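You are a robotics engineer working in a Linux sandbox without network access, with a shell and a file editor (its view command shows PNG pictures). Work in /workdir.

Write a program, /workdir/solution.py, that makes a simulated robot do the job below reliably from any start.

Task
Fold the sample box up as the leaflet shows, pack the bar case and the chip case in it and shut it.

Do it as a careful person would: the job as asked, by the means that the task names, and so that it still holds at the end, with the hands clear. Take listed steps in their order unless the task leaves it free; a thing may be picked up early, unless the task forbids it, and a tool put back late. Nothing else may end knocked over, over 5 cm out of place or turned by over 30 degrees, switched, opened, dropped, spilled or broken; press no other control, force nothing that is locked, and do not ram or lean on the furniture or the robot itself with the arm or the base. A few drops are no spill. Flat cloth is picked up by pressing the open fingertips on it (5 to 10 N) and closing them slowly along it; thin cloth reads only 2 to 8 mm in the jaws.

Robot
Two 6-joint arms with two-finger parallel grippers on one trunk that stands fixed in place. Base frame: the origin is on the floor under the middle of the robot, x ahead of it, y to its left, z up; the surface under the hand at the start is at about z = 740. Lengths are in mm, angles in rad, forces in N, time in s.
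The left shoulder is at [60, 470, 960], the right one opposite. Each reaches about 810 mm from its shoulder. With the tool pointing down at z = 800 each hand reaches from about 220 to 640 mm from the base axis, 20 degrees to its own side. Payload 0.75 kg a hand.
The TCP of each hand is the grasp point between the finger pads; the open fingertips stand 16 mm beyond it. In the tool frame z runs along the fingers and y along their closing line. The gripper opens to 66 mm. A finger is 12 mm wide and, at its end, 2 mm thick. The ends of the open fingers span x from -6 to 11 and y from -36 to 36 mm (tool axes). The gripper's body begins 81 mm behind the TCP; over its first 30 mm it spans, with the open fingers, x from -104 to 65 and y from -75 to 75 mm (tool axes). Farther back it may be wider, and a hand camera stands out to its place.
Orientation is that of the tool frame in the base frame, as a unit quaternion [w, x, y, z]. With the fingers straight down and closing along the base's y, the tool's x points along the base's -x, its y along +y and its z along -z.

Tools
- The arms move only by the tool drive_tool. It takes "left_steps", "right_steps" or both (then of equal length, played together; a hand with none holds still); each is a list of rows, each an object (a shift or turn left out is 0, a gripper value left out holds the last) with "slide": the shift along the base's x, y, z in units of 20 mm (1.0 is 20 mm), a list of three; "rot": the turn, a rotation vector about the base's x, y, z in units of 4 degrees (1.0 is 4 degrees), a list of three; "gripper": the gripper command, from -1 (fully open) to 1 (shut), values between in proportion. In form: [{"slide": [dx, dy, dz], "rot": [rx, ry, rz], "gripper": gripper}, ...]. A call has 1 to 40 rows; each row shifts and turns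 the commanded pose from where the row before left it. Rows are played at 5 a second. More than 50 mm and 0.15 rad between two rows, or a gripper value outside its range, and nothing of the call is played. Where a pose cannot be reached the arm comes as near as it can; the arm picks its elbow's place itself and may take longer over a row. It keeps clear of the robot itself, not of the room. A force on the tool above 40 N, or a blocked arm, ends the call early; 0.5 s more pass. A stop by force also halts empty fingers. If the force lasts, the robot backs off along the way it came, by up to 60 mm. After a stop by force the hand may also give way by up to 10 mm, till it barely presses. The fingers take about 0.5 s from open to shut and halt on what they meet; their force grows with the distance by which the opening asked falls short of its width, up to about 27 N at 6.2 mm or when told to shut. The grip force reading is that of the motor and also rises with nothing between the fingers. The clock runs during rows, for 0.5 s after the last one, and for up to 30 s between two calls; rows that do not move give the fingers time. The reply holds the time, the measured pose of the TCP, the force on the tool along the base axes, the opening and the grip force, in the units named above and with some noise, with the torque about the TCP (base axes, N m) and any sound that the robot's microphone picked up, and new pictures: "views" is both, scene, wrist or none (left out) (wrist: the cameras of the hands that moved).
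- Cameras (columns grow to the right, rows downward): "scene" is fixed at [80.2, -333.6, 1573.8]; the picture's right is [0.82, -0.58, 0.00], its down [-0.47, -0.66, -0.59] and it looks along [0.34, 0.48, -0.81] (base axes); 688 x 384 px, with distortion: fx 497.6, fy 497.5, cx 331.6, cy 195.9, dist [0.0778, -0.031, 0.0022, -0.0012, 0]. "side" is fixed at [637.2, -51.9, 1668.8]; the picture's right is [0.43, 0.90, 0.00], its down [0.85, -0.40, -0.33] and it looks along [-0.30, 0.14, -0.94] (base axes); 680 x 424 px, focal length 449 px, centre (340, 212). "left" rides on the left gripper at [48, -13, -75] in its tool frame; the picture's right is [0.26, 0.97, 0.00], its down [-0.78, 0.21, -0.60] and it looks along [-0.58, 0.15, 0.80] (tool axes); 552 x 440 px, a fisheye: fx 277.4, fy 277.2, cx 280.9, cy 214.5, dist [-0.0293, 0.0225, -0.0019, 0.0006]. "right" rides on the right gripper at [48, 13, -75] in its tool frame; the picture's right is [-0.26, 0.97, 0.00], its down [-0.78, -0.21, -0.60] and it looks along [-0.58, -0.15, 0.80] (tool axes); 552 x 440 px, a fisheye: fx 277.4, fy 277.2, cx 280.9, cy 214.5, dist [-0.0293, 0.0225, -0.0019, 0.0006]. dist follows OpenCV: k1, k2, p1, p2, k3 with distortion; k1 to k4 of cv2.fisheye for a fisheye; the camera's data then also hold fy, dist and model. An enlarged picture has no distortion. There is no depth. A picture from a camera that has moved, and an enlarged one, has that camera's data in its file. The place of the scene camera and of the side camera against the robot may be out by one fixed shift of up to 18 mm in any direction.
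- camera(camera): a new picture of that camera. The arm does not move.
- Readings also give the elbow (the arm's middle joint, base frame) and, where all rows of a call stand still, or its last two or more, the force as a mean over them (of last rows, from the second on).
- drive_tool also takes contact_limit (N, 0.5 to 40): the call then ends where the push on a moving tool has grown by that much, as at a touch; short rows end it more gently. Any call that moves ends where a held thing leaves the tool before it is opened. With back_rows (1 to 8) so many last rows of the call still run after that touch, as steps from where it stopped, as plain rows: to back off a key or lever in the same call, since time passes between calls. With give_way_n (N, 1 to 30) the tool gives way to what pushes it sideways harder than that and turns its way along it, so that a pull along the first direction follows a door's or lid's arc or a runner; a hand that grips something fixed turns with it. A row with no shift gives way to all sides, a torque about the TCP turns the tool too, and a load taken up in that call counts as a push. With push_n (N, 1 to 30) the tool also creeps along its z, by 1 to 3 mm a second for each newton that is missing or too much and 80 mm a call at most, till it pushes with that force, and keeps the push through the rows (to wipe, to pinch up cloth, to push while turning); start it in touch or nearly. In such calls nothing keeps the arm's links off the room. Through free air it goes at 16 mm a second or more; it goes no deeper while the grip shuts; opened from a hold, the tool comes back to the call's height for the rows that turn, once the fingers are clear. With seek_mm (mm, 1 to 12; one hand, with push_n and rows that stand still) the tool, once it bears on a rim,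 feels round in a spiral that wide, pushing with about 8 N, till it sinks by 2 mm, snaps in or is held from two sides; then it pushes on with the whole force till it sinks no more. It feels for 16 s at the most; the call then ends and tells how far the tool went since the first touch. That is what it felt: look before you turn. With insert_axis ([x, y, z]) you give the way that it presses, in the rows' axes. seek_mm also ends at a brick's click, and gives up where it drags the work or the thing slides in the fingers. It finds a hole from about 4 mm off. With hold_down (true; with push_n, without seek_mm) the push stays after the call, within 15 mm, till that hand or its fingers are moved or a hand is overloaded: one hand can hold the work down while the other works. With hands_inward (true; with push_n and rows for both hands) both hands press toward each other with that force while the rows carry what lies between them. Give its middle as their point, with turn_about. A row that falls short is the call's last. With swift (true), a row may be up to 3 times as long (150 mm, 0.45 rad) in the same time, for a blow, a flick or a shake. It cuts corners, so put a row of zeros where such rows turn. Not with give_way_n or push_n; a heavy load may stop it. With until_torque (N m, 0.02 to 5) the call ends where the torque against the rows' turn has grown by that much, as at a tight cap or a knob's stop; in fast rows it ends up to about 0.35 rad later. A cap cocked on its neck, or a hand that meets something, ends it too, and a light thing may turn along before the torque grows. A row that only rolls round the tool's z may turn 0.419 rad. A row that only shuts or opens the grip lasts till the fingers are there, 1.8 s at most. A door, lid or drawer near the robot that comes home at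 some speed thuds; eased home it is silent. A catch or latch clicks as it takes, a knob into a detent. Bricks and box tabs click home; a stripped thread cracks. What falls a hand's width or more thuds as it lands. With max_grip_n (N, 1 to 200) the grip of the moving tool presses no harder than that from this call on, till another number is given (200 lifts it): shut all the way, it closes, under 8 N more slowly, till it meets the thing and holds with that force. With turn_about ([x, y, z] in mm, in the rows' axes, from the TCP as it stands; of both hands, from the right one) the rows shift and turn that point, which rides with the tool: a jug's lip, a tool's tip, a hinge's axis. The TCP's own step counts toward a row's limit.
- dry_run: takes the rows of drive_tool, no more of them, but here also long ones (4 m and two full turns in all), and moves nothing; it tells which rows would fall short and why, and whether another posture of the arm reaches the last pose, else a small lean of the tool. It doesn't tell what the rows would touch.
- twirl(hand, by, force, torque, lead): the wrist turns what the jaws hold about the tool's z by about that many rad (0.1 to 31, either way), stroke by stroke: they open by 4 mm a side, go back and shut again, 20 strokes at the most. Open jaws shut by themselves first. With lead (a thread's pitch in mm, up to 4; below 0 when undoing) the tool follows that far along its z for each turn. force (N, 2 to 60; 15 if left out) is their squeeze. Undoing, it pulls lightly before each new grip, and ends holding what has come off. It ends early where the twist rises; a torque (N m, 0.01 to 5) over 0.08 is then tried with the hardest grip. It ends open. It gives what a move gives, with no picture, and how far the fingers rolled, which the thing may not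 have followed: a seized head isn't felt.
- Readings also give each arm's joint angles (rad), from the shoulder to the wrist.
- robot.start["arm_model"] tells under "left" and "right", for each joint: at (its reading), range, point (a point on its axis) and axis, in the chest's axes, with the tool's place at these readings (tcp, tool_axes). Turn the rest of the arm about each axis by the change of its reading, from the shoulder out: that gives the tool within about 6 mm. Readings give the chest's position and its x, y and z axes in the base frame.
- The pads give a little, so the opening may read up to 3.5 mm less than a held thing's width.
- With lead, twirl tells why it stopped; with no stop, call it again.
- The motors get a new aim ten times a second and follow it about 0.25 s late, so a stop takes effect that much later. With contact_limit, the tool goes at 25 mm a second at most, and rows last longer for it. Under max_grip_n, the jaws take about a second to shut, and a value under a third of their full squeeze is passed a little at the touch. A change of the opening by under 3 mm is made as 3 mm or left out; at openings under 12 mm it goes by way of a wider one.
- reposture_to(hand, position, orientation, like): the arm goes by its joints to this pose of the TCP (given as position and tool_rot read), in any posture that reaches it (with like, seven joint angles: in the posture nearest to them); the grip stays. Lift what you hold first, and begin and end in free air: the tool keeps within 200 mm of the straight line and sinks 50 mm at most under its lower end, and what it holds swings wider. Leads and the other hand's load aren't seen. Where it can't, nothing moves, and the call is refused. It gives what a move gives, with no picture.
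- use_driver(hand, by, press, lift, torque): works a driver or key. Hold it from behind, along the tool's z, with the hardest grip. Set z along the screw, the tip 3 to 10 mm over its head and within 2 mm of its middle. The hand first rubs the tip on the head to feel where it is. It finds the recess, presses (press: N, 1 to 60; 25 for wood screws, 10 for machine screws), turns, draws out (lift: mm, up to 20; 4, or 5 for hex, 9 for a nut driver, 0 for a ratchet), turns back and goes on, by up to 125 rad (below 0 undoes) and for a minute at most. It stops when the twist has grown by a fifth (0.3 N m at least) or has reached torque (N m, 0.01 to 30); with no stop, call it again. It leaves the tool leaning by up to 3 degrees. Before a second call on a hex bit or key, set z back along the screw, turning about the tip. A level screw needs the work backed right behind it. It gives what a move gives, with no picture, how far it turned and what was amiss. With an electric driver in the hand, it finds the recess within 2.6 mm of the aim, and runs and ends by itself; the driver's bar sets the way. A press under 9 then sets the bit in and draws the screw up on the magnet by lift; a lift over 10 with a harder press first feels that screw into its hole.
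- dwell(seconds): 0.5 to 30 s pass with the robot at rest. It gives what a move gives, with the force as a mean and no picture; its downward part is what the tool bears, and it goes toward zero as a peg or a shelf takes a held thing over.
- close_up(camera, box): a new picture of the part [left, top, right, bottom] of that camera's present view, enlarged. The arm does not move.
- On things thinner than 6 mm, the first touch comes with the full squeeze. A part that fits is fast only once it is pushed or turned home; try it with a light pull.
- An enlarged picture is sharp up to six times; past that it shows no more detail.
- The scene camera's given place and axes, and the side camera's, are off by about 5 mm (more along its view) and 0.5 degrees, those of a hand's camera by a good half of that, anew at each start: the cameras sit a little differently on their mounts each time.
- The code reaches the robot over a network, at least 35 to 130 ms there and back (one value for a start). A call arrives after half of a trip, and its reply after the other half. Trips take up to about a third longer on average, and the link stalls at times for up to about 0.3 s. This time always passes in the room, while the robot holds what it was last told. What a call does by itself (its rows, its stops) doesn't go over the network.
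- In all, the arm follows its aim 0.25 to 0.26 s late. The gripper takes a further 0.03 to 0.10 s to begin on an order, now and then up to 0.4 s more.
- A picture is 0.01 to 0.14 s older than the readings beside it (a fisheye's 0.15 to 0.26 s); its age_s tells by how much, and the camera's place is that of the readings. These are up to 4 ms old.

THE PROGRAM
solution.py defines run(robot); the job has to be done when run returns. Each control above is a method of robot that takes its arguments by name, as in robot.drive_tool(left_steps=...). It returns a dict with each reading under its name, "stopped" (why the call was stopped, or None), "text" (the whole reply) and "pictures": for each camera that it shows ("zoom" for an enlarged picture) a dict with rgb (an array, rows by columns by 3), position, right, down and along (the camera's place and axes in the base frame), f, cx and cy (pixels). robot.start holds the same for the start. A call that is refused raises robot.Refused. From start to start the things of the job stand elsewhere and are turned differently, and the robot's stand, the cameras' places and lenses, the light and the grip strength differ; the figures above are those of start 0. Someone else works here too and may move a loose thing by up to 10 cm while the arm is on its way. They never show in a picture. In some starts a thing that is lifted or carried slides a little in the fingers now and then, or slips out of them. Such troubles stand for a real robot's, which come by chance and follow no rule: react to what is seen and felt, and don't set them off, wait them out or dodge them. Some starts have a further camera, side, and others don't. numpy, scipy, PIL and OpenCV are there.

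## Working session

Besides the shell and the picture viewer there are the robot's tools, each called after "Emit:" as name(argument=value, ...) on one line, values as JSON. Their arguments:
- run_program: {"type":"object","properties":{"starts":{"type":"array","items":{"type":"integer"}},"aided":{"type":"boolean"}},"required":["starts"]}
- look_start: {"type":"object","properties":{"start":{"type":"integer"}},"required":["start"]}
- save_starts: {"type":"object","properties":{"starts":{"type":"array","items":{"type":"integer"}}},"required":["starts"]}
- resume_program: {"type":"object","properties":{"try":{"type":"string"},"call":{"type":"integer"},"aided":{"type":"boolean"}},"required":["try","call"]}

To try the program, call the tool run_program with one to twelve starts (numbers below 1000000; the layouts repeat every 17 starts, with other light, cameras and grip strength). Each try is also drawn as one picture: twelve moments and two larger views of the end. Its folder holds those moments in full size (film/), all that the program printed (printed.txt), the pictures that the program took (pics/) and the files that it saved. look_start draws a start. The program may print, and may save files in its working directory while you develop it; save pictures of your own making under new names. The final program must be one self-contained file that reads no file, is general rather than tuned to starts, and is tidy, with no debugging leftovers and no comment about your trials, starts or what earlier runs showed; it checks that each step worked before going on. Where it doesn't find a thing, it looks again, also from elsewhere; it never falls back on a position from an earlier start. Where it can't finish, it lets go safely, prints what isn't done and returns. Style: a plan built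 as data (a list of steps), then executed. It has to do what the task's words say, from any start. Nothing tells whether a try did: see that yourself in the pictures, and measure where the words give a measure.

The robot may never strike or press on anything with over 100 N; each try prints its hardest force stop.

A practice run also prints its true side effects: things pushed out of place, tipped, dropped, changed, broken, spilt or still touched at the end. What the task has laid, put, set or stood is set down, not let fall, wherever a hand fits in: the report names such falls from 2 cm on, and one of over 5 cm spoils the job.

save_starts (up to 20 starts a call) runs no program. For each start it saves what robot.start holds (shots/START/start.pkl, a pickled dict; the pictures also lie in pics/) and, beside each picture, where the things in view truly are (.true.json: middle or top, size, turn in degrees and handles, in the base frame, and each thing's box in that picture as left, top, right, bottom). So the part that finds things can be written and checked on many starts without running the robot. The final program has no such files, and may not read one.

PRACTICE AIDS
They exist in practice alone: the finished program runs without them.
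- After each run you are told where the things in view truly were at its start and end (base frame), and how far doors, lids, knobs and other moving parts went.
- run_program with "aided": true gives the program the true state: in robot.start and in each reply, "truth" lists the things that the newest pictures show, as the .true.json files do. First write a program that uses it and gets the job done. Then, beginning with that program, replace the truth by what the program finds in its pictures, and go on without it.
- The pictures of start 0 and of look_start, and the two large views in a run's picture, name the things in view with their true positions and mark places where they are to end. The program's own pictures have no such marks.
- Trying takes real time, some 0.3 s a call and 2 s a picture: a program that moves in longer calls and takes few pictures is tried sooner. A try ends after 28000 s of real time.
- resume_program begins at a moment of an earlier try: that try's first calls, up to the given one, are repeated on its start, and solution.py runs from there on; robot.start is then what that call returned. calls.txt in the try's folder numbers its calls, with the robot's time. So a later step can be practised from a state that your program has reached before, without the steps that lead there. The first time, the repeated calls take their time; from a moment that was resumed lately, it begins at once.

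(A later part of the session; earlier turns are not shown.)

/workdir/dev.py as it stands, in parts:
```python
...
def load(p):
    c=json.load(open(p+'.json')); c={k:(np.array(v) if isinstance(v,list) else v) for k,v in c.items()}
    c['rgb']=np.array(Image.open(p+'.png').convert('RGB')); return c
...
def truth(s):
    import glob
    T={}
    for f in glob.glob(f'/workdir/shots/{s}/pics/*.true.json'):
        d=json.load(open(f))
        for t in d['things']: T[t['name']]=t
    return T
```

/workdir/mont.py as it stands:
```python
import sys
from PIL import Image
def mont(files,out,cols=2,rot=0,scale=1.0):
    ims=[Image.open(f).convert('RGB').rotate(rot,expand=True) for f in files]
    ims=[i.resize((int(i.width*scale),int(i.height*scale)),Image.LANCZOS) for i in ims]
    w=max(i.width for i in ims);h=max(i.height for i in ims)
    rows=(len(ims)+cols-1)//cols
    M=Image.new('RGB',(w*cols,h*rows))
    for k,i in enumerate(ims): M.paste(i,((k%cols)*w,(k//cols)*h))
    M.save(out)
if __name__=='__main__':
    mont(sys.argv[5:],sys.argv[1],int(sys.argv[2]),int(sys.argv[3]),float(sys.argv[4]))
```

```bash
cd /workdir && cat vis.py tv.py data.py dev.py && cat cal2.py | head -60
```

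```text
import numpy as np, cv2
from kin import rod
from dev import project
from scipy.spatial.transform import Rotation as Rot
def mirror(P): return [(-u,v) for u,v in P[::-1]]
def flip(P): return [(u,-v) for u,v in P[::-1]]
def sym(P): return P+mirror(P)
EAR=[(74.5,53.3),(128,53.3),(128,93),(118,113),(74.5,113)]
SIDE=[(71.5,-53.3),(129.5,-53.3),(129.5,53.3),(71.5,53.3)]
WING=[(66.7,121),(76,123),(87,130),(98,144),(108,160),(117,176),(117,191),(66.7,211)]
PANELS={ # parent, hinge point, outward direction, outline
 'base':(None,(0,0),(0,1),sym([(71.5,-56.5),(71.5,56.5)])),
 'rs':('base',(71.5,0),(1,0),SIDE),'ls':('base',(-71.5,0),(-1,0),mirror(SIDE)),
 'rbe':('rs',(0,53.3),(0,1),EAR),'rfe':('rs',(0,-53.3),(0,-1),flip(EAR)),
 'lbe':('ls',(0,53.3),(0,1),mirror(EAR)),'lfe':('ls',(0,-53.3),(0,-1),flip(mirror(EAR))),
 'fw':('base',(0,-56.5),(0,-1),sym([(72,-114.3),(72,-56.5)])),
 'wt':('fw',(0,-114.3),(0,-1),sym([(68.5,-121.2),(68.5,-114.3)])),
 'iw':('wt',(0,-121.2),(0,-1),sym([(21,-177.5),(23,-180.3),(55,-180.3),(57,-177.5),(66,-177.5),(68.5,-121.2)])),
 'bw':('base',(0,56.5),(0,1),sym([(71.5,56.5),(71.5,114.6)])),
 'lid':('bw',(0,114.6),(0,1),sym([(67.5,114.6),(67.5,217.4)])),
 'rlw':('lid',(66.7,0),(1,0),WING),'llw':('lid',(-66.7,0),(-1,0),mirror(WING)),
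 'lf':('lid',(0,217.4),(0,1),sym([(62,217.4),(50.5,267.5)]))}
HALF=1.5
def fold(ang):
    """panel -> (R,t): flat coordinates (u,v,w about mid plane) to box frame (z=0 table)"""
    T={}
    for n,(par,h,d,_) in PANELS.items():
        if par is None: T[n]=(np.eye(3),np.array([0,0,HALF])); continue
        Q=rod((d[1],-d[0],0),np.radians(ang.get(n,0))); h=np.array([*h,0.]); R,t=T[par]
        T[n]=(R@Q,t+R@(h-Q@h))
    return T
def inside(poly,q):
    poly=np.asarray(poly,float); a=poly; b=np.roll(poly,-1,0); x,y=q[...,0,None],q[...,1,None]
    with np.errstate(divide='ignore',invalid='ignore'):
        c=((a[:,1]>y)!=(b[:,1]>y))&(x<(b[:,0]-a[:,0])*(y-a[:,1])/(b[:,1]-a[:,1])+a[:,0])
    return c.sum(-1)%2==1
def rim(step=5):
    """sample points of the flat blank's outline: panel, point, tangent, outward normal"""
    out=[]
    for n,(_,_,_,P) in PANELS.items():
        P=np.array(P,float)
        for a,b in zip(P,np.roll(P,-1,0)):
            L=np.linalg.norm(b-a)
            if L<8: continue
            t=(b-a)/L; nn=np.array([t[1],-t[0]]); m=max(1,int((L-4)/step))
            for s in 2+(np.arange(m)+.5)*(L-4)/m:
                p=a+s*t
                free=not any(inside(Q,p+nn*k) for _,_,_,Q in PANELS.values() for k in(1.5,5))
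                out.append((n,np.r_[p,0],np.r_[t,0],np.r_[nn,0],free))
    return out
RIM=rim()
def cardness(rgb):
    f=rgb.astype(np.float32); L=f.sum(-1); r=np.log((f[...,0]+2)/(f[...,2]+2))
    m=L>np.percentile(L,60); k=np.exp(np.percentile(r[m],15))
    return f[...,0]-k*f[...,2]
def camR(c): return np.column_stack([c['right'],c['down'],c['along']])
def with_pose(c,p,R): return dict(c,position=p,right=R[:,0],down=R[:,1],along=R[:,2])
def fit_flat(c,p,R,sig=(10,.07),ranges=(40,30,20,12,8,5,4,3,3),dbg=None):
    """camera pose (p,R) in the box frame refined on the outline"""
    C=cv2.GaussianBlur(cardness(c['rgb']),(0,0),.7); H,W=C.shape
    Lum=cv2.GaussianBlur(c['rgb'].astype(np.float32).sum(-1),(0,0),.7)
    E=[e for e in RIM if e[4]]; P0=np.array([e[1] for e in E]); T=np.array([e[2] for e in E]); N=np.array([e[3] for e in E])
    x=np.zeros(6); pr=np.r_[[1/sig[0]]*3,[1/sig[1]]*3]
    cam=lambda x: with_pose(c,p+x[:3],Rot.from_rotvec(x[3:]).as_matrix()@R)
    for rg in ranges:
        k=cam(x); facing=((k['position']-P0)*N).sum(1)>0
        P=P0+np.array([0,0,1.])*np.where(facing,2.2,3)[:,None]
        q=project(k,P); t=project(k,P+T)-q; t/=np.linalg.norm(t,axis=1)[:,None]; n=np.c_[t[:,1],-t[:,0]]
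        n*=np.sign(((project(k,P+N)-q)*n).sum(1))[:,None]
        ok=(q>3).all(1)&(q[:,0]<W-4)&(q[:,1]<H-4)&((P-k['position'])@k['along']>10)
        s=np.arange(-rg-3,rg+3.01,.5); G=(q[:,None]+n[:,None]*s[None,:,None]).astype(np.float32)
        S=cv2.remap(C,G[...,0],G[...,1],cv2.INTER_LINEAR,borderMode=cv2.BORDER_REPLICATE); B=cv2.remap(Lum,G[...,0],G[...,1],cv2.INTER_LINEAR,borderMode=cv2.BORDER_REPLICATE)
        g=S[:,4:-8]-S[:,8:-4]; ins=S[:,:-12]; out=S[:,12:]
        good=(ins>.05*B[:,:-12]+3)&(out<.5*ins)&(B[:,12:]>.6*B[:,:-12])
        sc=np.where(good,g,0)*(1-.5*(s[6:-6]/rg)**2); i=sc.argmax(1); ar=np.arange(len(i)); ok&=sc[ar,i]>3
        i=np.clip(i,1,g.shape[1]-2); a,b,d=g[ar,i-1],g[ar,i],g[ar,i+1]; off=s[6:-6][i]+.5*np.clip(.5*(a-d)/np.minimum(a-2*b+d,-1e-6),-1,1)
        J=np.stack([((project(cam(x+e*h),P)-q)*n).sum(1)/h for e,h in zip(np.eye(6),[.1]*3+[1e-3]*3)],1)
        dx=np.zeros(6)
        for it in range(6):
            r=off-J@dx; w=ok*np.where(facing,.5,1)/(1+(r/max(.6,rg/(3+it)))**2)**2/max(1,rg/4)**2
            Hs=J.T@(J*w[:,None])+np.diag(pr**2); dx=np.linalg.solve(Hs,J.T@(w*off)-pr**2*x)
        x+=dx
    r=off-J@dx; inl=ok&(abs(r)<1.5); k=cam(x)
    if dbg is not None:
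        im=cv2.resize(c['rgb'],None,fx=2,fy=2,interpolation=cv2.INTER_CUBIC)
        for qq,o in zip(project(k,P),inl):
            if np.abs(qq).max()<2000: cv2.circle(im,(int(qq[0]*2+1),int(qq[1]*2+1)),2,(0,255,0) if o else (255,0,0),-1)
        dbg.append(im)
    return k['position'],camR(k),inl.sum(),np.sqrt(np.mean(r[inl]**2)) if inl.any() else 9,np.linalg.inv(Hs)
FINGER=np.array([-1.825,8.015,0.345,0.208,0.045,0.092,1.857,0.407,16.])  # x0,x1,slopes, inner offset, inner slope, thickness, outer slope, end
def finger(width,sg,f=FINGER,L=45):
    """eight corners in the tool frame: 4 at the tip then 4 higher"""
    return np.array([(x,sg*(width/2+y),f[8]-l) for l in(0,L) for x,y in((f[0]-f[2]*l,f[4]+f[5]*l),(f[1]+f[3]*l,f[4]+f[5]*l),(f[1]+f[3]*l,f[4]+f[6]+f[7]*l),(f[0]-f[2]*l,f[4]+f[6]+f[7]*l))])
def finger_rim(width,eye,f=FINGER):
    P=[];T=[];N=[];Wt=[]
    for sg in(1,-1):
        V=finger(width,sg,f); mid=V.mean(0)
        def nrm(i):
            n=np.cross(V[i[1]]-V[i[0]],V[i[2]]-V[i[0]]); n/=np.linalg.norm(n); return n*np.sign(n@(V[i[0]]-mid))
        side=[nrm((i,(i+1)%4,i+4)) for i in range(4)]; end=nrm((0,1,2))
        for a,b,n1,n2,m in [(i,i+4,side[i-1],side[i],20) for i in range(4)]+[(i,(i+1)%4,side[i],end,8) for i in(0,2)]:
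            if (n1@(eye-V[a]))*(n2@(eye-V[a]))<0:
                for s in np.linspace(.15,.85,m) if m==8 else np.linspace(.05,1,m):
                    P.append(V[a]+s*(V[b]-V[a])); T.append((V[b]-V[a])/np.linalg.norm(V[b]-V[a])); N.append(n1+n2)
    return np.array(P),np.array(T),np.array(N)
def fit_fingers(c,p,R,width,f=FINGER,dbg=None):
    """camera pose (p,R) in the tool frame refined on the fingers' outline"""
    Lum=cv2.GaussianBlur(c['rgb'].astype(np.float32).max(-1),(0,0),.6); x=np.zeros(6); pr=np.r_[[1/3]*3,[1/.005]*3]
    cam=lambda x: with_pose(c,p+x[:3],Rot.from_rotvec(x[3:]).as_matrix()@R)
    P,T,N=finger_rim(width,p,f)
    for rg in(18,12,6,3,2):
        k=cam(x); q=project(k,P); t=project(k,P+T*.1)-q; t/=np.linalg.norm(t,axis=1)[:,None]; n=np.c_[t[:,1],-t[:,0]]
        n*=np.sign(((project(k,P+N*.1)-q)*n).sum(1))[:,None]
        s=np.arange(-rg-3,rg+3.01,.5); G=(q[:,None]+n[:,None]*s[None,:,None]).astype(np.float32)
        S=cv2.remap(Lum,G[...,0],G[...,1],cv2.INTER_LINEAR,borderMode=cv2.BORDER_REPLICATE)
        g=S[:,8:-4]-S[:,4:-8]; sc=np.where(S[:,12:]>1.7*S[:,:-12],g,0)*(1-.5*(s[6:-6]/rg)**2); i=sc.argmax(1); ar=np.arange(len(i)); ok=sc[ar,i]>10
        i=np.clip(i,1,g.shape[1]-2); a,b,d=g[ar,i-1],g[ar,i],g[ar,i+1]; off=s[6:-6][i]+.5*np.clip(.5*(a-d)/np.minimum(a-2*b+d,-1e-6),-1,1)
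        J=np.stack([((project(cam(x+e*h),P)-q)*n).sum(1)/h for e,h in zip(np.eye(6),[.1]*3+[1e-3]*3)],1); dx=np.zeros(6)
        for it in range(6):
            r=off-J@dx; w=ok/(1+(r/max(.7,rg/(2+it)))**2)**2/max(1,rg/3)**2
            dx=np.linalg.solve(J.T@(J*w[:,None])+np.diag(pr**2),J.T@(w*off)-pr**2*x)
        x+=dx
    r=off-J@dx; inl=ok&(abs(r)<1.5); k=cam(x)
    if dbg is not None: dbg.append((c,p,R,q+n*off[:,None],n,ok,x,r))
    return k['position'],camR(k),inl.sum(),np.sqrt(np.mean(r[inl]**2))
# offline vision test helpers
import glob,pickle,time,sys,json
exec(''.join(open(f).read() for f in sorted(glob.glob('/workdir/src/[123]_*.py'))))
from dev import load,truth
np.set_printoptions(precision=1,suppress=True,linewidth=200)
def qmat(q): return Rotation.from_quat([q[1],q[2],q[3],q[0]]).as_matrix()
def rig(S,h):
    arm=Arm(S['arm_model'][h],vec(0,0,960)); R=qmat(S[h+'_tool_rot']); p=np.array(S[h+'_position'])+16*R[:,2]; c=S['pictures'][h]
    return arm,R.T@(c['position']-p),R.T@np.column_stack([c['right'],c['down'],c['along']])
def camera_of(rg,c,off=np.zeros(6)):
    arm,mp,mR=rg; R=np.column_stack([c['right'],c['down'],c['along']])@mR.T; R=Rotation.from_matrix(R).as_matrix(); q=arm.solve(c['position']-R@mp,R)+off
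    def cam(e):
        p,R,_=arm.forward(q+e); return p+R@mp,R@mR
    return cam
def draw(thing,view,placed,scale=1):
    im=cv2.resize(view.shot['rgb'],None,fx=scale,fy=scale,interpolation=cv2.INTER_CUBIC)
    seen,px,n,outer=visible_edges(thing,view,placed); off,found=outline_offsets(thing,view,px,n,3)
    for p,o,f in zip(px,outer,found): cv2.circle(im,tuple(np.int32(((p+.5)*scale-.5)*16)),16,(0,255,255) if not o else (0,255,0) if f else (255,0,0),-1,shift=4)
    return im
def sheet(ims,cols,out='/workdir/a.png',scale=1):
    h=max(i.shape[0] for i in ims); w=max(i.shape[1] for i in ims); M=np.zeros((h*((len(ims)+cols-1)//cols),w*cols,3),np.uint8)
    for k,i in enumerate(ims): M[k//cols*h:k//cols*h+i.shape[0],k%cols*w:k%cols*w+i.shape[1]]=i
    cv2.imwrite(out,cv2.resize(M,None,fx=scale,fy=scale,interpolation=cv2.INTER_AREA)[...,::-1])
from tv import *
NAMES=dict(rs='far side',ls='near side',rbe='far back ear',rfe='far front ear',lbe='near back ear',lfe='near front ear',fw='front wall',wt='wall top',iw='inner wall',bw='back wall',lid='lid',lf='flap',rlw='far wing',llw='near wing')
S=pickle.load(open('shots/13/start.pkl','rb')); RG={h:rig(S,h) for h in HANDS}; WH={h:white_of(S['pictures'][h]['rgb']) for h in HANDS}
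OFF=dict(left=vec(25.5,7.4,-11.1,-43,-17.6,-18.9)/1000,right=vec(-6.2,1.6,-2.5,-9.2,18.4,-47.3)/1000)
L=[('046/078_left',(372,8,-4),dict(rs=11),'rs'),('046/089_left',(368,9,-3),dict(rs=86,rbe=-5,rfe=-4),'rs rbe rfe'),('046/114_left',(372,8,-4),dict(ls=88,lbe=-13,lfe=-13),'ls lbe lfe'),
('046/129_left',(371,9,-4),dict(lbe=91,ls=89),'lbe'),('046/143_left',(372,9,-4),dict(rbe=91),'rbe'),('046/168_right',(373,8,-3),dict(rfe=92),'rfe'),('046/181_right',(373,7,-3),dict(lfe=91,ls=90),'lfe'),
('046/196_right',(374,8,-3),dict(iw=5),'iw'),('046/213_right',(374,11,-3),dict(fw=50,iw=8,rs=91),'fw iw'),('046/236_right',(376,15,-4),dict(fw=90,iw=102,wt=77,rs=90),'wt iw'),('046/248_right',(378,8,-3),dict(iw=97,wt=82),'wt iw'),
('046/271_left',(377,1,-3),dict(lf=14),'lf'),('046/290_left',(377,1,-3),dict(bw=44,lid=7,lf=5),'bw lid lf'),('046/304_left',(376,1,-3),dict(bw=45,rlw=66,lf=3),'bw lid rlw'),('046/316_left',(376,1,-3),dict(bw=40,rlw=92,lf=4),'bw lid rlw'),
('046/341_left',(376,1,-3),dict(bw=42,llw=94),'bw lid llw'),('047/363_left',(376,-1,-4),dict(lf=54,wt=95,iw=85,lid=7),'bw lid lf'),('047/398_right',(374,-5,-4),{},'bw lid'),('051/410_right',(375,-10,-5),dict(bw=90,lid=32),'bw lid lf')]
def cases():
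    A={}
    for f,pose,ang,free in L:
        A.update({NAMES[k]:v for k,v in ang.items()}); r,n=f.split('/'); h=n.split('_')[1]
        try: c=load(f'runs/{r}_start13/pics/{n}')
        except FileNotFoundError: print('missing',f); continue
        box=sample_box(); box.pose=vec(*pose)+vec(1.8,-2.1,-.3); box.angles.update(A)
        yield f,box,View(c,WH[h]),camera_of(RG[h],c,OFF[h]),[NAMES[k] for k in free.split()]
import json,numpy as np,cv2
from PIL import Image
def load(p):
    c=json.load(open(p+'.json')); c={k:(np.array(v) if isinstance(v,list) else v) for k,v in c.items()}
    c['rgb']=np.array(Image.open(p+'.png').convert('RGB')); return c
def project(c,P):
    P=np.asarray(P,float); d=P-c['position']
    x=d@c['right'];y=d@c['down'];z=d@c['along']
    m=c.get('model')
    if m=='fisheye':
        r=np.hypot(x,y);th=np.arctan2(r,z);k=c['dist']
        td=th*(1+k[0]*th**2+k[1]*th**4+k[2]*th**6+k[3]*th**8);s=td/np.maximum(r,1e-9);a,b=x*s,y*s
    else:
        a,b=x/z,y/z
        if m=='radial':
            k1,k2,p1,p2,k3=c['dist'];r2=a*a+b*b;s=1+k1*r2+k2*r2**2+k3*r2**3
            a,b=a*s+2*p1*a*b+p2*(r2+2*a*a),b*s+p1*(r2+2*b*b)+2*p2*a*b
    return np.stack([c['cx']+c['f']*a,c['cy']+c.get('fy',c['f'])*b],-1)
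def rect(c,o,yaw,u0,u1,v0,v1,res,z):
    u=np.arange(u0,u1,res);v=np.arange(v1,v0,-res);U,V=np.meshgrid(u,v)
    a=np.radians(yaw);P=np.stack([o[0]+U*np.cos(a)-V*np.sin(a),o[1]+U*np.sin(a)+V*np.cos(a),U*0+z],-1)
    q=project(c,P).astype(np.float32)
    return cv2.remap(c['rgb'],q[...,0],q[...,1],cv2.INTER_CUBIC)
def truth(s):
    import glob
    T={}
    for f in glob.glob(f'/workdir/shots/{s}/pics/*.true.json'):
        d=json.load(open(f))
        for t in d['things']: T[t['name']]=t
    return T
import sys,pickle
from lib import *
from scipy.optimize import least_squares
res,model=pickle.load(open(sys.argv[1]+'/res.pkl','rb'))
res=[d for d in res if d['n']>50]
arms={h:Arm(model[h],A(0,0,960)) for h in HANDS}
for d in res:
    a=arms[d['h']]; d['q6']=a.ik(*d['pose'],np.array(d['q'])[[0,1,3,4,5,6]]); p,R,J=a.fk(d['q6']); d['J']=J
    c=p-110*R[:,2]; d['g']=-np.cross(a.X,c-a.P)[:,2]/1000
    d['e']=np.r_[d['true'][0]-p,vec(d['true'][1]@R.T)]
    d['dq']=np.linalg.solve(J,d['e'])
def fit(feat,nf,name):
    def f(x):
        r=[]
        for d in res:
            i=HANDS.index(d['h']); dq=x[3+6*i:9+6*i]+feat(d,x[21:].reshape(2,-1)[i])
            e=d['J']@dq/1000; p=d['pose'][0]-A(324,120,740); w=A(0,0,x[2]/1000)
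            e=e+np.r_[A(x[0],x[1],0)+np.cross(w,p),w]; e[3:]+=d['pose'][1]@x[15+3*i:18+3*i]/1000
            r.append((d['e']-e)*A(1,1,1,200,200,200))
        return np.r_[np.ravel(r),x[:3]*A(1,1,.1),x[3:15]*.01,x[15:21]*.3,x[21:]*.002]
    s=least_squares(f,np.zeros(21+2*nf),loss='soft_l1',f_scale=.5); r=f(s.x)[:6*len(res)].reshape(-1,6)
    print(name,'rms',np.sqrt((r**2).mean(0)).round(2).tolist(),'\n box',s.x[:3],'off',s.x[3:9],s.x[9:15],'cam',s.x[15:21],'\n',s.x[21:].reshape(2,-1)); return r
fit(lambda d,k:0,0,'offsets')
fit(lambda d,k:k*d['g'],6,'flex')
fit(lambda d,k:k[:6]*d['g']+k[6:]*np.tanh(d['g']/.005),12,'flex+play')
fit(lambda d,k:k[:6]*d['g']+k[6:]*d['sign'],12,'flex+dir')
for d in res: print(d['h'],d['dq']*1000,d['g']*1000,d['sign'].astype(int))
```

```bash
cd /workdir && ls runs | tail -8 && ls runs/046_start13 runs/046_start13/film && python3 mont.py a.png 2 0 1 start0/pics/000_scene.png start0/pics/000_side.png start0/pics/000_left.png start0/pics/000_right.png && cat runs/046_start13/printed.txt | head -150
```

```text
046_start13
047_start13
048_start13
049_start13
050_start13
051_start13
052_start13
053_start13
runs/046_start13:
calls.txt
film
film.png
pics
printed.txt
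solution.py
state.pkl

runs/046_start13/film:
00_0s.png
01_27s.png
02_50s.png
03_74s.png
04_99s.png
05_135s.png
06_192s.png
07_240s.png
08_308s.png
09_383s.png
10_475s.png
11_574s.png
      [324.0, 120.0, 741.0] -2.0 0 
[12] grip r: e[ 0.2 -0.7 -0.5] F[-3 -3  3] w48.8/33.2
      [324.0, 120.0, 741.0] -2.0 0 
[27] grip r: e[ 0.6 -0.6 -0.1] F[-6 -5  1] w50.8/33.4
[41] drag l: e[4.  9.1 1.2] F[-10  16  20] w65.6/0.0
     dragged [372.0, 8.0, 741.0] -4.0 0 
=== MARK placed call 46
[50] hold r: e[-0.9 -0.5  2. ] F[-4 -1 21] w55.9/0.1
[57] pinch l: e[-0.1  4.2  1.3] F[ 9 -4 10] w62.5/8.0
[58] rolled l: e[-1.8  3.6  1.1] F[ 0 -1 13] w59.2/0.0
      [371.0, 8.0, 741.0] -4.0 0 rs=11
     released [372.0, 8.0, 742.0] -4.0 0 rs=11
[65] over l: e[3.  4.1 6.1] F[17 -8  4] w66.0/0.3
      [370.0, 9.0, 741.0] -3.0 0 rbe=-6 rfe=-6 rs=140
      [368.0, 9.0, 741.0] -3.0 0 rbe=-17 rfe=-17 rs=144
     side done [368.0, 9.0, 742.0] -3.0 0 rbe=-5 rfe=-4 rs=86
[78] pinch l: e[-2.1  2.8  1.5] F[-5  2 12] w61.8/6.5
[79] rolled l: e[-0.3  2.1  1. ] F[-7  9 15] w60.1/0.1
      [368.0, 9.0, 741.0] -3.0 0 ls=36 rbe=-5 rfe=-4 rs=86
     released [368.0, 9.0, 742.0] -3.0 0 ls=14 rbe=-5 rfe=-4 rs=86
[86] over l: e[-2.2 -2.7  4.2] F[-19  14  17] w66.0/0.1
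      [372.0, 8.0, 741.0] -4.0 0 lbe=-10 lfe=-10 ls=143 rbe=-5 rfe=-4 rs=86
      [372.0, 8.0, 741.0] -4.0 0 lbe=-30 lfe=-29 ls=149 rbe=-5 rfe=-4 rs=86
     side done [372.0, 8.0, 742.0] -4.0 0 lbe=-13 lfe=-13 ls=88 rbe=-5 rfe=-4 rs=86
=== MARK side2 call 93
     twisted [372.0, 8.0, 745.0] -4.0 1 fw=-6 iw=3 lbe=153 lfe=-13 ls=89 rbe=-5 rfe=-4 rs=86 wt=2
     ear done [371.0, 9.0, 742.0] -4.0 0 lbe=91 lfe=-13 ls=89 rbe=-5 rfe=-4 rs=85
     twisted [372.0, 9.0, 743.0] -4.0 0 lbe=91 lfe=-13 ls=89 rbe=152 rfe=-4 rs=91
     ear done [372.0, 9.0, 742.0] -4.0 0 lbe=91 lfe=-13 ls=89 rbe=91 rfe=-4 rs=86
=== MARK backears call 116
      [371.0, 8.0, 742.0] -4.0 0 lbe=91 lfe=-13 rbe=91 rfe=-4
[125] hold l: e[0.3 0.2 2.6] F[-4  2 21] w56.1/0.6
     twisted [373.0, 8.0, 742.0] -3.0 0 lbe=91 ls=89 rbe=91 rfe=154 rs=91
     ear done [373.0, 8.0, 741.0] -3.0 0 lbe=91 ls=89 rbe=91 rfe=92 rs=86
CLEAR [140] hands 7 slab 45 table 118
     twisted [373.0, 7.0, 742.0] -3.0 0 lbe=91 lfe=152 ls=88 rbe=91 rfe=92 rs=86
CLEAR [144] hands 7 slab 74 table 119
     ear done [373.0, 7.0, 741.0] -3.0 0 lbe=91 lfe=91 ls=90 rbe=91 rfe=92 rs=86
=== MARK ears call 148
[156] pinch r: e[-1.2 -1.9 -0.2] F[ -6 -10  12] w60.7/10.3
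[157] rolled r: e[ 0.8 -1.1  0.5] F[ -9 -13  10] w59.8/7.1
      [374.0, 8.0, 741.0] -3.0 0 iw=22 lbe=91 lfe=91 rbe=91 rfe=92 wt=9
     released [374.0, 8.0, 742.0] -3.0 0 iw=5 lbe=91 rbe=91 rfe=92 rs=86
[167] grip side l: e[-0.9  0.8 -0.1] F[ 12 -11   7] w1.8/33.3
     under [375.0, 9.0, 741.0] -3.0 0 iw=8 lbe=91 lfe=91 ls=89 rbe=91 rfe=92 rs=91
     lifted [375.0, 10.0, 741.0] -3.0 0 fw=17 iw=19 lbe=91 lfe=91 ls=89 rbe=91 rfe=92 rs=91 wt=12
[173] up l: e[-1.3  2.4 -0. ] F[ 6 -6  8] w1.8/33.0 r: e[ 1.6 -3.2  0.6] F[-7 -9  2] w52.4/0.8
     up [375.0, 10.0, 741.0] -3.0 0 fw=89 iw=8 lbe=91 lfe=91 ls=89 rbe=91 rfe=92 rs=91
     front done [374.0, 11.0, 741.0] -3.0 0 fw=50 iw=8 lbe=91 lfe=91 ls=89 rbe=91 rfe=92 rs=91
=== MARK frontup call 178
     175 [374.0, 12.0, 741.0] -3.0 0 fw=90 iw=20 lbe=91 lfe=91 ls=89 rbe=91 rfe=92 rs=91 wt=60
[182]  r: e[ 2.  -2.3  4.6] F[ -6 -10   2] w61.6/0.0
CLEAR [183] hands 7 slab 116 table 91
   (let go, going on)
     250 [374.0, 13.0, 742.0] -4.0 0 fw=90 iw=55 lbe=91 lfe=90 ls=90 rbe=91 rfe=90 rs=90 wt=97
[186]  r: e[ 1.4  2.1 12.1] F[-1  0 -2] w27.9/2.2
     lean 8 [375.0, 15.0, 741.0] -4.0 0 fw=89 iw=73 lbe=91 lfe=90 ls=90 rbe=91 rfe=90 rs=90 wt=90
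[188]  r: e[2.6 1.  8.3] F[ 7  9 -2] w19.6/17.7
     lean 16 [375.0, 15.0, 743.0] -4.0 1 fw=89 iw=102 lbe=91 lfe=90 ls=90 rbe=91 rfe=90 rs=90 wt=72
[190]  r: e[ 1.6 -0.5  8.2] F[5 7 0] w14.1/33.2
     lean 22 [375.0, 14.0, 747.0] -4.0 5 fw=89 iw=101 lbe=91 lfe=90 ls=90 rbe=91 rfe=90 rs=90 wt=72
[192]  r: e[2.1 0.2 6.2] F[ 8 11  0] w16.1/33.2
     shut [375.0, 14.0, 747.0] -4.0 6 fw=89 iw=101 lbe=91 lfe=90 ls=90 rbe=91 rfe=90 rs=90 wt=72
[194]  r: e[2.  0.1 6.2] F[ 5  2 10] w15.8/33.0
CLEAR [195] hands 4 slab 114 table 77
     back [376.0, 16.0, 744.0] -5.0 2 fw=90 iw=107 lbe=91 lfe=90 ls=90 rbe=91 rfe=90 rs=90 wt=74
[196]  r: e[2.6 0.4 8.8] F[ -8 -10   3] w8.4/27.7
CLEAR [197] hands 4 slab 116 table 97
CLEAR [198] hands 4 slab 119 table 118
     inner done [376.0, 15.0, 743.0] -4.0 2 fw=90 iw=102 lbe=91 lfe=90 ls=90 rbe=91 rfe=90 rs=90 wt=77
=== MARK front call 200
      [378.0, 8.0, 741.0] -3.0 0 fw=90 iw=101 lbe=91 lfe=90 ls=90 rbe=91 rfe=90 rs=89 wt=78
   ! heard: click, click
[209] top r: e[-1.5 -1.5  1. ] F[ 4  3 18] w56.5/0.7
     seated [378.0, 8.0, 742.0] -3.0 0 fw=90 iw=97 lbe=91 lfe=90 ls=90 rbe=91 rfe=90 rs=89 wt=82
[217] hold r: e[-1.5 -1.   2.1] F[ 9 11 14] w56.5/0.8
      [377.0, 3.0, 742.0] -3.0 0 fw=90 iw=96 lbe=91 lfe=90 ls=90 rbe=91 rfe=90 rs=89 wt=83
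=== MARK seated call 219
[227] pinch l: e[-1.4  1.  -0.1] F[-1  4 16] w53.9/3.8
[228] rolled l: e[ 0.1 -0.3 -0.5] F[-10  12  14] w52.1/0.1
      [377.0, 2.0, 741.0] -3.0 0 fw=90 iw=96 lbe=91 lfe=90 ls=90 lf=36 rbe=91 rfe=90 rs=89 wt=83
     released [377.0, 1.0, 741.0] -3.0 0 fw=90 iw=96 lbe=91 lfe=90 ls=90 lf=14 rbe=91 rfe=90 rs=89 wt=83
     under [377.0, 1.0, 741.0] -3.0 0 bw=4 fw=90 iw=96 lbe=91 lfe=90 ls=90 lid=4 lf=18 rbe=91 rfe=90 rs=89 wt=83
[236] grip l: e[ 0.3 -0.5  0.7] F[ 4 -2  2] w2.0/33.2
     grip [376.0, 1.0, 741.0] -3.0 0 bw=6 fw=90 iw=96 lbe=91 lfe=90 ls=90 lid=6 lf=31 rbe=91 rfe=90 rs=89 wt=83
     (3, 30, 25) [376.0, 1.0, 741.0] -3.0 0 bw=12 fw=90 iw=96 lbe=91 lfe=90 ls=90 lid=16 lf=29 rbe=91 rfe=90 rs=89 wt=83
     (40, 28, 10) [377.0, 1.0, 741.0] -3.0 0 bw=44 fw=90 iw=96 lbe=91 lfe=90 ls=90 lid=21 lf=13 rbe=91 rfe=90 rs=89 wt=83
     (70, 12, 5) [377.0, 1.0, 741.0] -3.0 0 bw=69 fw=90 iw=96 lbe=91 lfe=90 ls=90 lid=14 lf=5 rbe=91 rfe=90 rs=89 wt=83
     (95, 0, 0) [377.0, 1.0, 741.0] -3.0 0 bw=88 fw=90 iw=96 lbe=91 lfe=90 ls=90 lid=11 lf=-3 rbe=91 rfe=90 rs=89 wt=83
[245]  l: e[ 0.2 -0.9 -1.4] F[-13  17  -7] w1.8/33.1 r: e[-2.2 -2.8  2. ] F[ 1  0 13] w56.5/0.4
     back done [377.0, 1.0, 741.0] -3.0 0 bw=44 fw=90 iw=96 lbe=91 lfe=90 ls=90 lid=7 lf=5 rbe=91 rfe=90 rs=89 wt=83
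=== MARK backup call 251
      [377.0, 1.0, 741.0] -3.0 0 bw=44 fw=90 iw=96 lbe=91 lfe=90 ls=90 lid=7 lf=5 rbe=91 rfe=90 rs=89 wt=83
     at wing [377.0, 1.0, 741.0] -3.0 0 bw=44 fw=90 iw=96 lbe=91 lfe=90 ls=90 lid=7 rbe=91 rfe=90 rs=89 wt=83
[256] grip l: e[-0.4 -1.2 -0. ] F[-10   5   2] w1.8/33.1
     twisted [377.0, 1.0, 741.0] -3.0 0 fw=90 iw=96 lbe=91 lfe=90 ls=90 lid=10 rbe=91 rfe=90 rlw=118 rs=89 wt=83
[258]  l: e[ 0.8 -2.  -0.6] F[12 -7 -4] w2.0/32.8
     wing [376.0, 1.0, 741.0] -3.0 0 bw=45 fw=90 iw=96 lbe=91 lfe=90 ls=90 lf=3 rbe=91 rfe=90 rlw=66 rs=89 wt=83
      [376.0, 1.0, 741.0] -3.0 0 bw=45 fw=90 iw=96 lbe=91 lfe=90 ls=90 lf=3 rbe=91 rfe=90 rlw=66 rs=89 wt=83
     nested [376.0, 1.0, 741.0] -3.0 0 bw=45 fw=90 iw=96 lbe=91 lfe=90 ls=90 lid=7 rbe=91 rfe=90 rlw=66 rs=89 wt=83
     100 [376.0, 1.0, 741.0] -3.0 0 fw=90 iw=96 lbe=91 lfe=90 ls=90 lid=7 lf=3 rbe=91 rfe=90 rlw=107 rs=89 wt=83
     squeezed [376.0, 1.0, 741.0] -3.0 0 fw=90 iw=96 lbe=91 lfe=90 ls=90 lid=6 lf=4 rbe=91 rfe=90 rlw=157 rs=89 wt=83
[271]  l: e[2.4 2.2 1.6] F[11 -4 -1] w20.2/0.7
     wing done [376.0, 1.0, 741.0] -3.0 0 bw=40 fw=90 iw=96 lbe=91 lfe=90 ls=90 lf=4 rbe=91 rfe=90 rlw=92 rs=89 wt=83
      [376.0, 1.0, 741.0] -3.0 0 bw=40 fw=90 iw=96 lbe=91 lfe=90 ls=90 lf=4 rbe=91 rfe=90 rlw=92 rs=89 wt=83
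     at wing [376.0, 1.0, 741.0] -3.0 0 bw=40 fw=90 iw=96 lbe=91 lfe=90 ls=90 lid=7 rbe=91 rfe=90 rs=89 wt=83
[279] grip l: e[-1.  -2.3 -0.2] F[-1  0 -7] w1.8/33.0
     twisted [376.0, 1.0, 741.0] -3.0 0 fw=90 iw=96 lbe=91 lfe=90 llw=117 ls=90 lid=6 lf=-5 rbe=91 rfe=90 rs=89 wt=83
[281]  l: e[-0.8 -1.7 -0.1] F[-9  7  2] w2.0/33.2
     wing [376.0, 1.0, 741.0] -3.0 0 bw=45 fw=90 iw=96 lbe=91 lfe=90 llw=66 ls=90 lf=2 rbe=91 rfe=90 rs=89 wt=83
      [376.0, 1.0, 741.0] -3.0 0 bw=45 fw=90 iw=96 lbe=91 lfe=90 llw=66 ls=90 lf=2 rbe=91 rfe=90 rs=89 wt=83
     nested [376.0, 1.0, 741.0] -3.0 0 bw=45 fw=90 iw=96 lbe=91 lfe=90 llw=66 ls=90 lid=7 rbe=91 rfe=90 rs=89 wt=83
     100 [376.0, 1.0, 741.0] -3.0 0 fw=90 iw=96 lbe=91 lfe=90 llw=107 ls=90 lid=7 lf=2 rbe=91 rfe=90 rs=89 wt=83
     squeezed [376.0, 1.0, 741.0] -3.0 0 fw=90 iw=96 lbe=91 lfe=90 llw=158 ls=90 lid=6 lf=2 rbe=91 rfe=90 rs=89 wt=83
[294]  l: e[-3.  -0.7 -2. ] F[-8  3  2] w19.6/1.0
     wing done [376.0, 1.0, 741.0] -3.0 0 bw=42 fw=90 iw=96 lbe=91 lfe=90 llw=94 ls=90 lf=4 rbe=91 rfe=90 rs=89 wt=83
=== MARK wings call 298
[305] top r: e[-0.9 -0.8 -0.5] F[ 0  1 16] w56.3/0.1
      [376.0, 0.0, 741.0] -3.0 0 fw=90 iw=94 lbe=91 lfe=90 llw=94 ls=90 lid=7 lf=4 rbe=91 rfe=90 rs=89 wt=85
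Traceback (most recent call last):
  File "solution.py", line 18, in run
    for n,f in plan[a:names.index(UPTO)+1]: f(); b.mem['done']=n; b.mark(n)
                                            ~^^
  File "solution.py", line 14, in <lambda>
    ('flap',lambda:(j.up('right',850),j.press_top(55),j.flap())),
                                                      ~~~~~~^^
  File "/workdir/job.py", line 152, in flap
    b=s.b; h=s.back; s.look(); s.lid(); bw,lid=b.mem['lid']; K0=(bw,lid,0); K1=(33,12,97)
                               ~~~~~^^
  File "/workdir/job.py", line 131, in lid
    b=s.b; bw,lid=b.mem['lid']=(b.mem.get('lid',(50,22)) if b.fake or 'lid' not in b.T else (b.T['back wall']['now'],b.T['lid']['now'])); d=lambda t:A(0,cos(t),sin(t))
                                                                                             ~~~^^^^^^^^^^^^^
KeyError: 'back wall'
```

View /workdir/a.png

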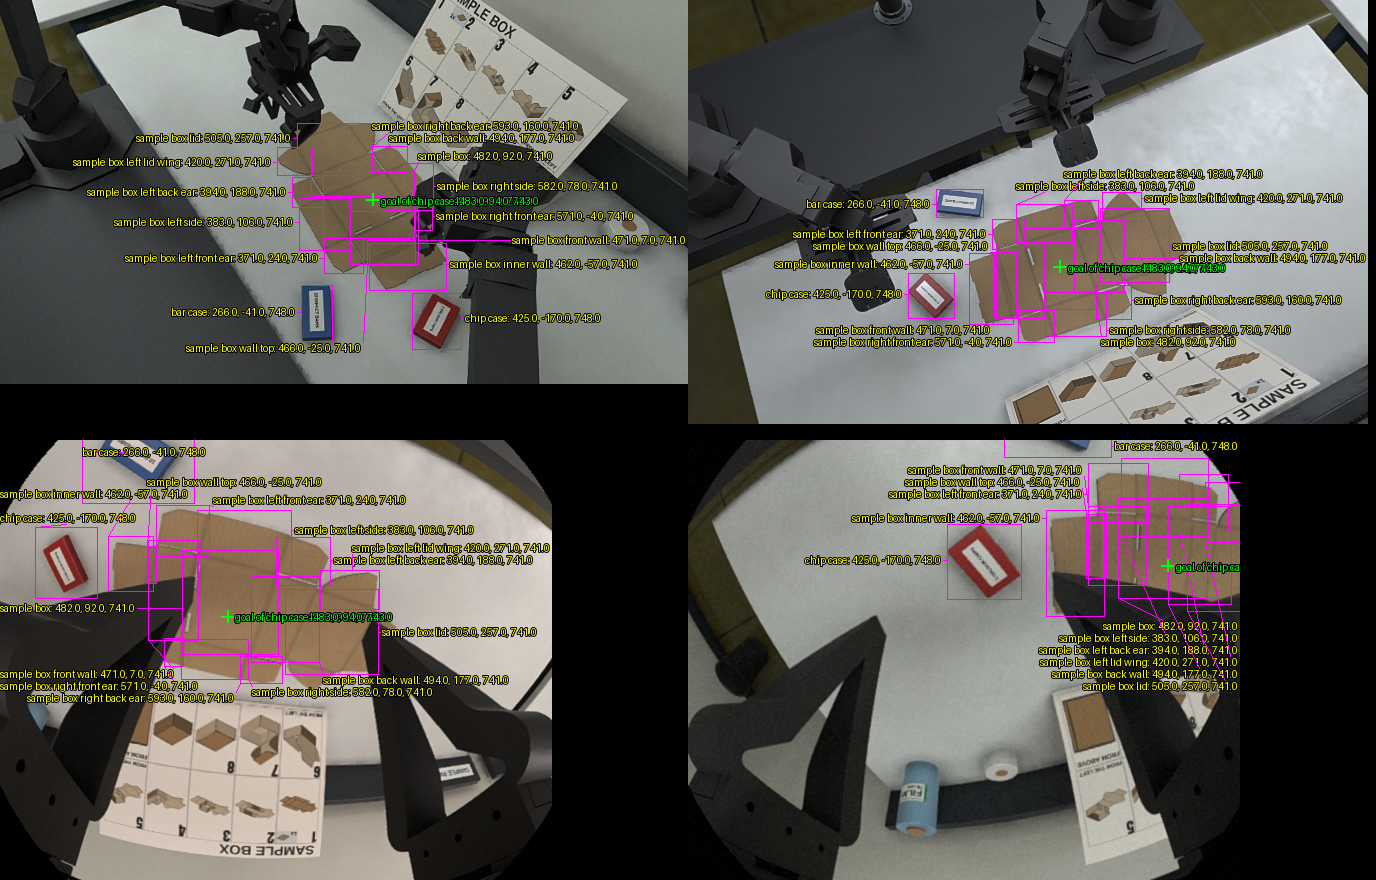

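```bash
cd /workdir && cat > t.py <<'EOF'
from tv import *
S=pickle.load(open('shots/15/start.pkl','rb')); print([k for k in S]); print(S['chest position'] if 'chest position' in S else '')
for s in range(17):
    T=truth(s); print(s,*[f"{k[:4]} {T[k]['centre'][:2]} {T[k]['yaw']}" for k in('sample box','bar case','chip case')], [ (k,v.get('centre',v.get('top'))) for k,v in T.items() if not k.startswith(('sample box','bar case','chip case'))])
EOF
python3 t.py; grep -rh -i "short\|out of reach\|left the tool\|STOP" runs/0[0-5]*/printed.txt | sort | uniq -c | sort -rn | head -12; ls shots/15/pics; python3 mont.py a.png 2 0 1 shots/15/pics/*.png
```

```text
['stopped', 'text', 'time_s', 'left_position', 'left_tool_rot', 'left_wrist_force', 'left_moment', 'left_width', 'left_grip_force', 'left_joint angles', 'left_elbow', 'right_position', 'right_tool_rot', 'right_wrist_force', 'right_moment', 'right_width', 'right_grip_force', 'right_joint angles', 'right_elbow', 'chest position', 'chest axes', 'pictures', 'arm_model']
[0.1, -0.0, 960.1]
0 samp [482.0, 92.0] -8.0 bar  [266.0, -41.0] -122.0 chip [425.0, -170.0] -157.0 []
1 samp [285.0, 24.0] 10.0 bar  [325.0, -248.0] -12.0 chip [439.0, -207.0] -74.0 []
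2 samp [371.0, 103.0] -3.0 bar  [460.0, -229.0] 35.0 chip [613.0, -116.0] 148.0 []
3 samp [309.0, 235.0] 37.0 bar  [381.0, -103.0] -110.0 chip [494.0, 5.0] 81.0 []
4 samp [351.0, 203.0] 45.0 bar  [333.0, -92.0] 66.0 chip [450.0, -86.0] 143.0 []
5 samp [378.0, 77.0] 33.0 bar  [264.0, -126.0] 172.0 chip [366.0, -234.0] -71.0 []
6 samp [306.0, 83.0] 29.0 bar  [277.0, -234.0] 40.0 chip [403.0, -196.0] 48.0 []
7 samp [364.0, 42.0] 19.0 bar  [386.0, -187.0] -135.0 chip [572.0, -190.0] -52.0 []
8 samp [306.0, 80.0] -22.0 bar  [371.0, -176.0] 140.0 chip [514.0, -49.0] -119.0 []
9 samp [267.0, 46.0] 36.0 bar  [317.0, -196.0] -127.0 chip [479.0, -71.0] -40.0 []
10 samp [464.0, 90.0] -26.0 bar  [354.0, -173.0] -145.0 chip [600.0, -103.0] -177.0 []
11 samp [429.0, 132.0] 14.0 bar  [560.0, -152.0] 158.0 chip [363.0, -133.0] 108.0 []
12 samp [479.0, 96.0] 6.0 bar  [380.0, -255.0] -8.0 chip [323.0, -84.0] 1.0 []
13 samp [324.0, 120.0] -2.0 bar  [367.0, -175.0] -153.0 chip [540.0, -120.0] -175.0 []
14 samp [307.0, 132.0] -7.0 bar  [312.0, -156.0] 10.0 chip [448.0, -99.0] 133.0 []
15 samp [482.0, 217.0] 162.0 bar  [377.0, -118.0] 175.0 chip [505.0, -125.0] -88.0 []
16 samp [523.0, 218.0] -22.0 bar  [328.0, -10.0] 92.0 chip [596.0, -53.0] 110.0 []
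      2 STOP stopped in row 9 (left hand): the force on the tool passed its limit at 40 N (the readings are from after the 
      2 STOP stopped in row 5 (right hand): the arm was blocked; the commanded pose is now the measured one
      2 STOP stopped in row 3 (right hand): the force on the tool passed its limit at 44 N (the readings are from after the stop); the commanded pose is now the measured one
      2 STOP stopped in row 3 (right hand): the force on the tool passed its limit at 40 N (the readings are from after the stop); the commanded pose is now the measured one
      2 SHORT ["right hand out of reach, approached as far as the arm can: row 4 (row 4: the arm can't take that pose from this posture; short by 6.0 mm and 0.035 rad)"]
      2 SHORT ["right hand out of reach, approached as far as the arm can: row 1 (row 1: the arm can't take that pose from this posture; short by 4.0 mm and 0.017 rad)"]
      2    ! left hand out of reach, approached as far as the arm can: row 1 (row 1: joint 6 at its end (1 is at the shoulder); short by 5.0 mm and 0.14 rad)
      1 {'stopped': None, '2.14 times; it has an f, cx and cy of its own': '', 'truth': [{'name': 'sample box', 'centre': [482.0, 92.0, 741.0], 'size': [143.0, 113.0, 3.0], 'yaw': -8.0, 'tilt': 0, 'foot_top_z': [740.0, 743.0]}, {'name': 'bar case', 'centre': [266.0, -41.0, 748.0], 'size': [95.0, 50.0, 16.0], 'yaw': -122.0, 'tilt': 0, 'foot_top_z': [740.0, 756.0]}, {'name': 'sample box inside', 'top': [483.0, 94.0, 743.0], 'size': [116.0, 76.0], 'yaw': -8.0}, {'name': 'chip case', 'centre': [425.0, -170.0, 748.0], 'size': [80.0, 52.0, 16.0], 'yaw': -157.0, 'tilt': 0, 'foot_top_z': [740.0, 756.0]}, {'name': 'sample box left side', 'centre': [383.0, 106.0, 741.0], 'moves': 'turns', 'axis': [0.14, 0.99, 0.0], 'pivot':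 [412.0, 102.0, 741.0], 'now': -0.0, 'shut_open': [90.0, 0.0]}, {'name': 'sample box left back ear', 'centre': [394.0, 188.0, 741.0], 'handles': [[409.0, 209.0, 741.0]], 'moves': 'turns', 'axis': [0.99, -0.14, 0.0], 'pivot': [389.0, 159.0, 741.0], 'now': 0.0, 'shut_open': [90.0, 0.0]}, {'name': 'sample box left front ear', 'centre': [371.0, 24.0, 741.0], 'handles': [[380.0, 0.0, 741.0]], 'moves': 'turns', 'axis': [-0.99, 0.14, 0.0], 'pivot': [375.0, 53.0, 741.0], 'now': -0.0, 'shut_open': [90.0, 0.0]}, {'name': 'sample box inner wall', 'centre': [462.0, -57.0, 741.0], 'handles': [[459.0, -77.0, 741.0]], 'moves': 'turns', 'axis': [-0.99, 0.14, 0.0], 'pivot': [466.0, -28.0, 741.0], 'now': -0.0, 'shut_open': [90.0, 0.0]}, {'name': 'sample box wall top', 'centre': [466.0, -25.0, 741.0], 'moves': 'turns', 'axis': [-0.99, 0.14, 0.0], 'pivot': [467.0, -21.0, 741.0], 'now': -0.0, 'shut_open': [90.0, 0.0]}, {'name': 'sample box left lid wing', 'centre': [420.0, 271.0, 741.0], 'handles': [[400.0, 289.0, 741.0]], 'moves': 'turns', 'axis': [0.14, 0.99, 0.0], 'pivot': [439.0, 266.0, 741.0], 'now': 0.0, 'shut_open': [90.0, 0.0]}, {'name': 'sample box back wall', 'centre': [494.0, 177.0, 741.0], 'moves': 'turns', 'axis': [0.99, -0.14, 0.0], 'pivot': [490.0, 148.0, 741.0], 'now': -0.0, 'shut_open': [90.0, 0.0]}, {'name': 'sample box front wall', 'centre': [471.0, 7.0, 741.0], 'moves': 'turns', 'axis': [-0.99, 0.14, 0.0], 'pivot': [475.0, 36.0, 741.0], 'now': -0.0, 'shut_open': [90.0, 0.0]}, {'name': 'sample box lid', 'centre': [505.0, 257.0, 741.0], 'moves': 'turns', 'axis': [0.99, -0.14, 0.0], 'pivot': [498.0, 206.0, 741.0], 'now': -0.0, 'shut_open': [90.0, 0.0]}, {'name': 'sample box right front ear', 'centre': [571.0, -4.0, 741.0], 'handles': [[563.0, -25.0, 741.0]], 'moves': 'turns',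 'axis': [-0.99, 0.14, 0.0], 'pivot': [575.0, 25.0, 741.0], 'now': -0.0, 'shut_open': [90.0, 0.0]}, {'name': 'sample box right side', 'centre': [582.0, 78.0, 741.0], 'moves': 'turns', 'axis': [-0.14, -0.99, 0.0], 'pivot': [553.0, 82.0, 741.0], 'now': -0.0, 'shut_open': [90.0, 0.0]}, {'name': 'sample box right back ear', 'centre': [593.0, 160.0, 741.0], 'handles': [[592.0, 183.0, 741.0]], 'moves': 'turns', 'axis': [0.99, -0.14, 0.0], 'pivot': [590.0, 131.0, 741.0], 'now': 0.0, 'shut_open': [90.0, 0.0]}]}
      1 left hand would fall short: row 1 (row 1: joint 5 at its end (1 is at the shoulder); short by 29.0 mm and 0.436 rad; no clear posture reaches the last pose from here; it does with the tool turned by [-0.052, 0.0, 0.262] rad about the base axes)
      1 dict_keys(['stopped', 'text', 'time_s', 'left_position', 'left_tool_rot', 'left_wrist_force', 'left_moment', 'left_width', 'left_grip_force', 'left_joint angles', 'left_elbow', 'right_position', 'right_tool_rot', 'right_wrist_force', 'right_moment', 'right_width', 'right_grip_force', 'right_joint angles', 'right_elbow', 'chest position', 'chest axes', 'truth', 'pictures', 'arm_model'])
      1 STOP stopped in row 9 (left hand): the force on the tool passed its limit at 41 N (the readings are from after the stop); the commanded pose is now the measured one
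      1 STOP stopped in row 8 (left hand): the force on the tool passed its limit at 40 N (the readings are from after the 
000_left.json
000_left.png
000_left.true.json
000_right.json
000_right.png
000_right.true.json
000_scene.json
000_scene.png
000_scene.true.json
000_side.json
000_side.png
000_side.true.json
```

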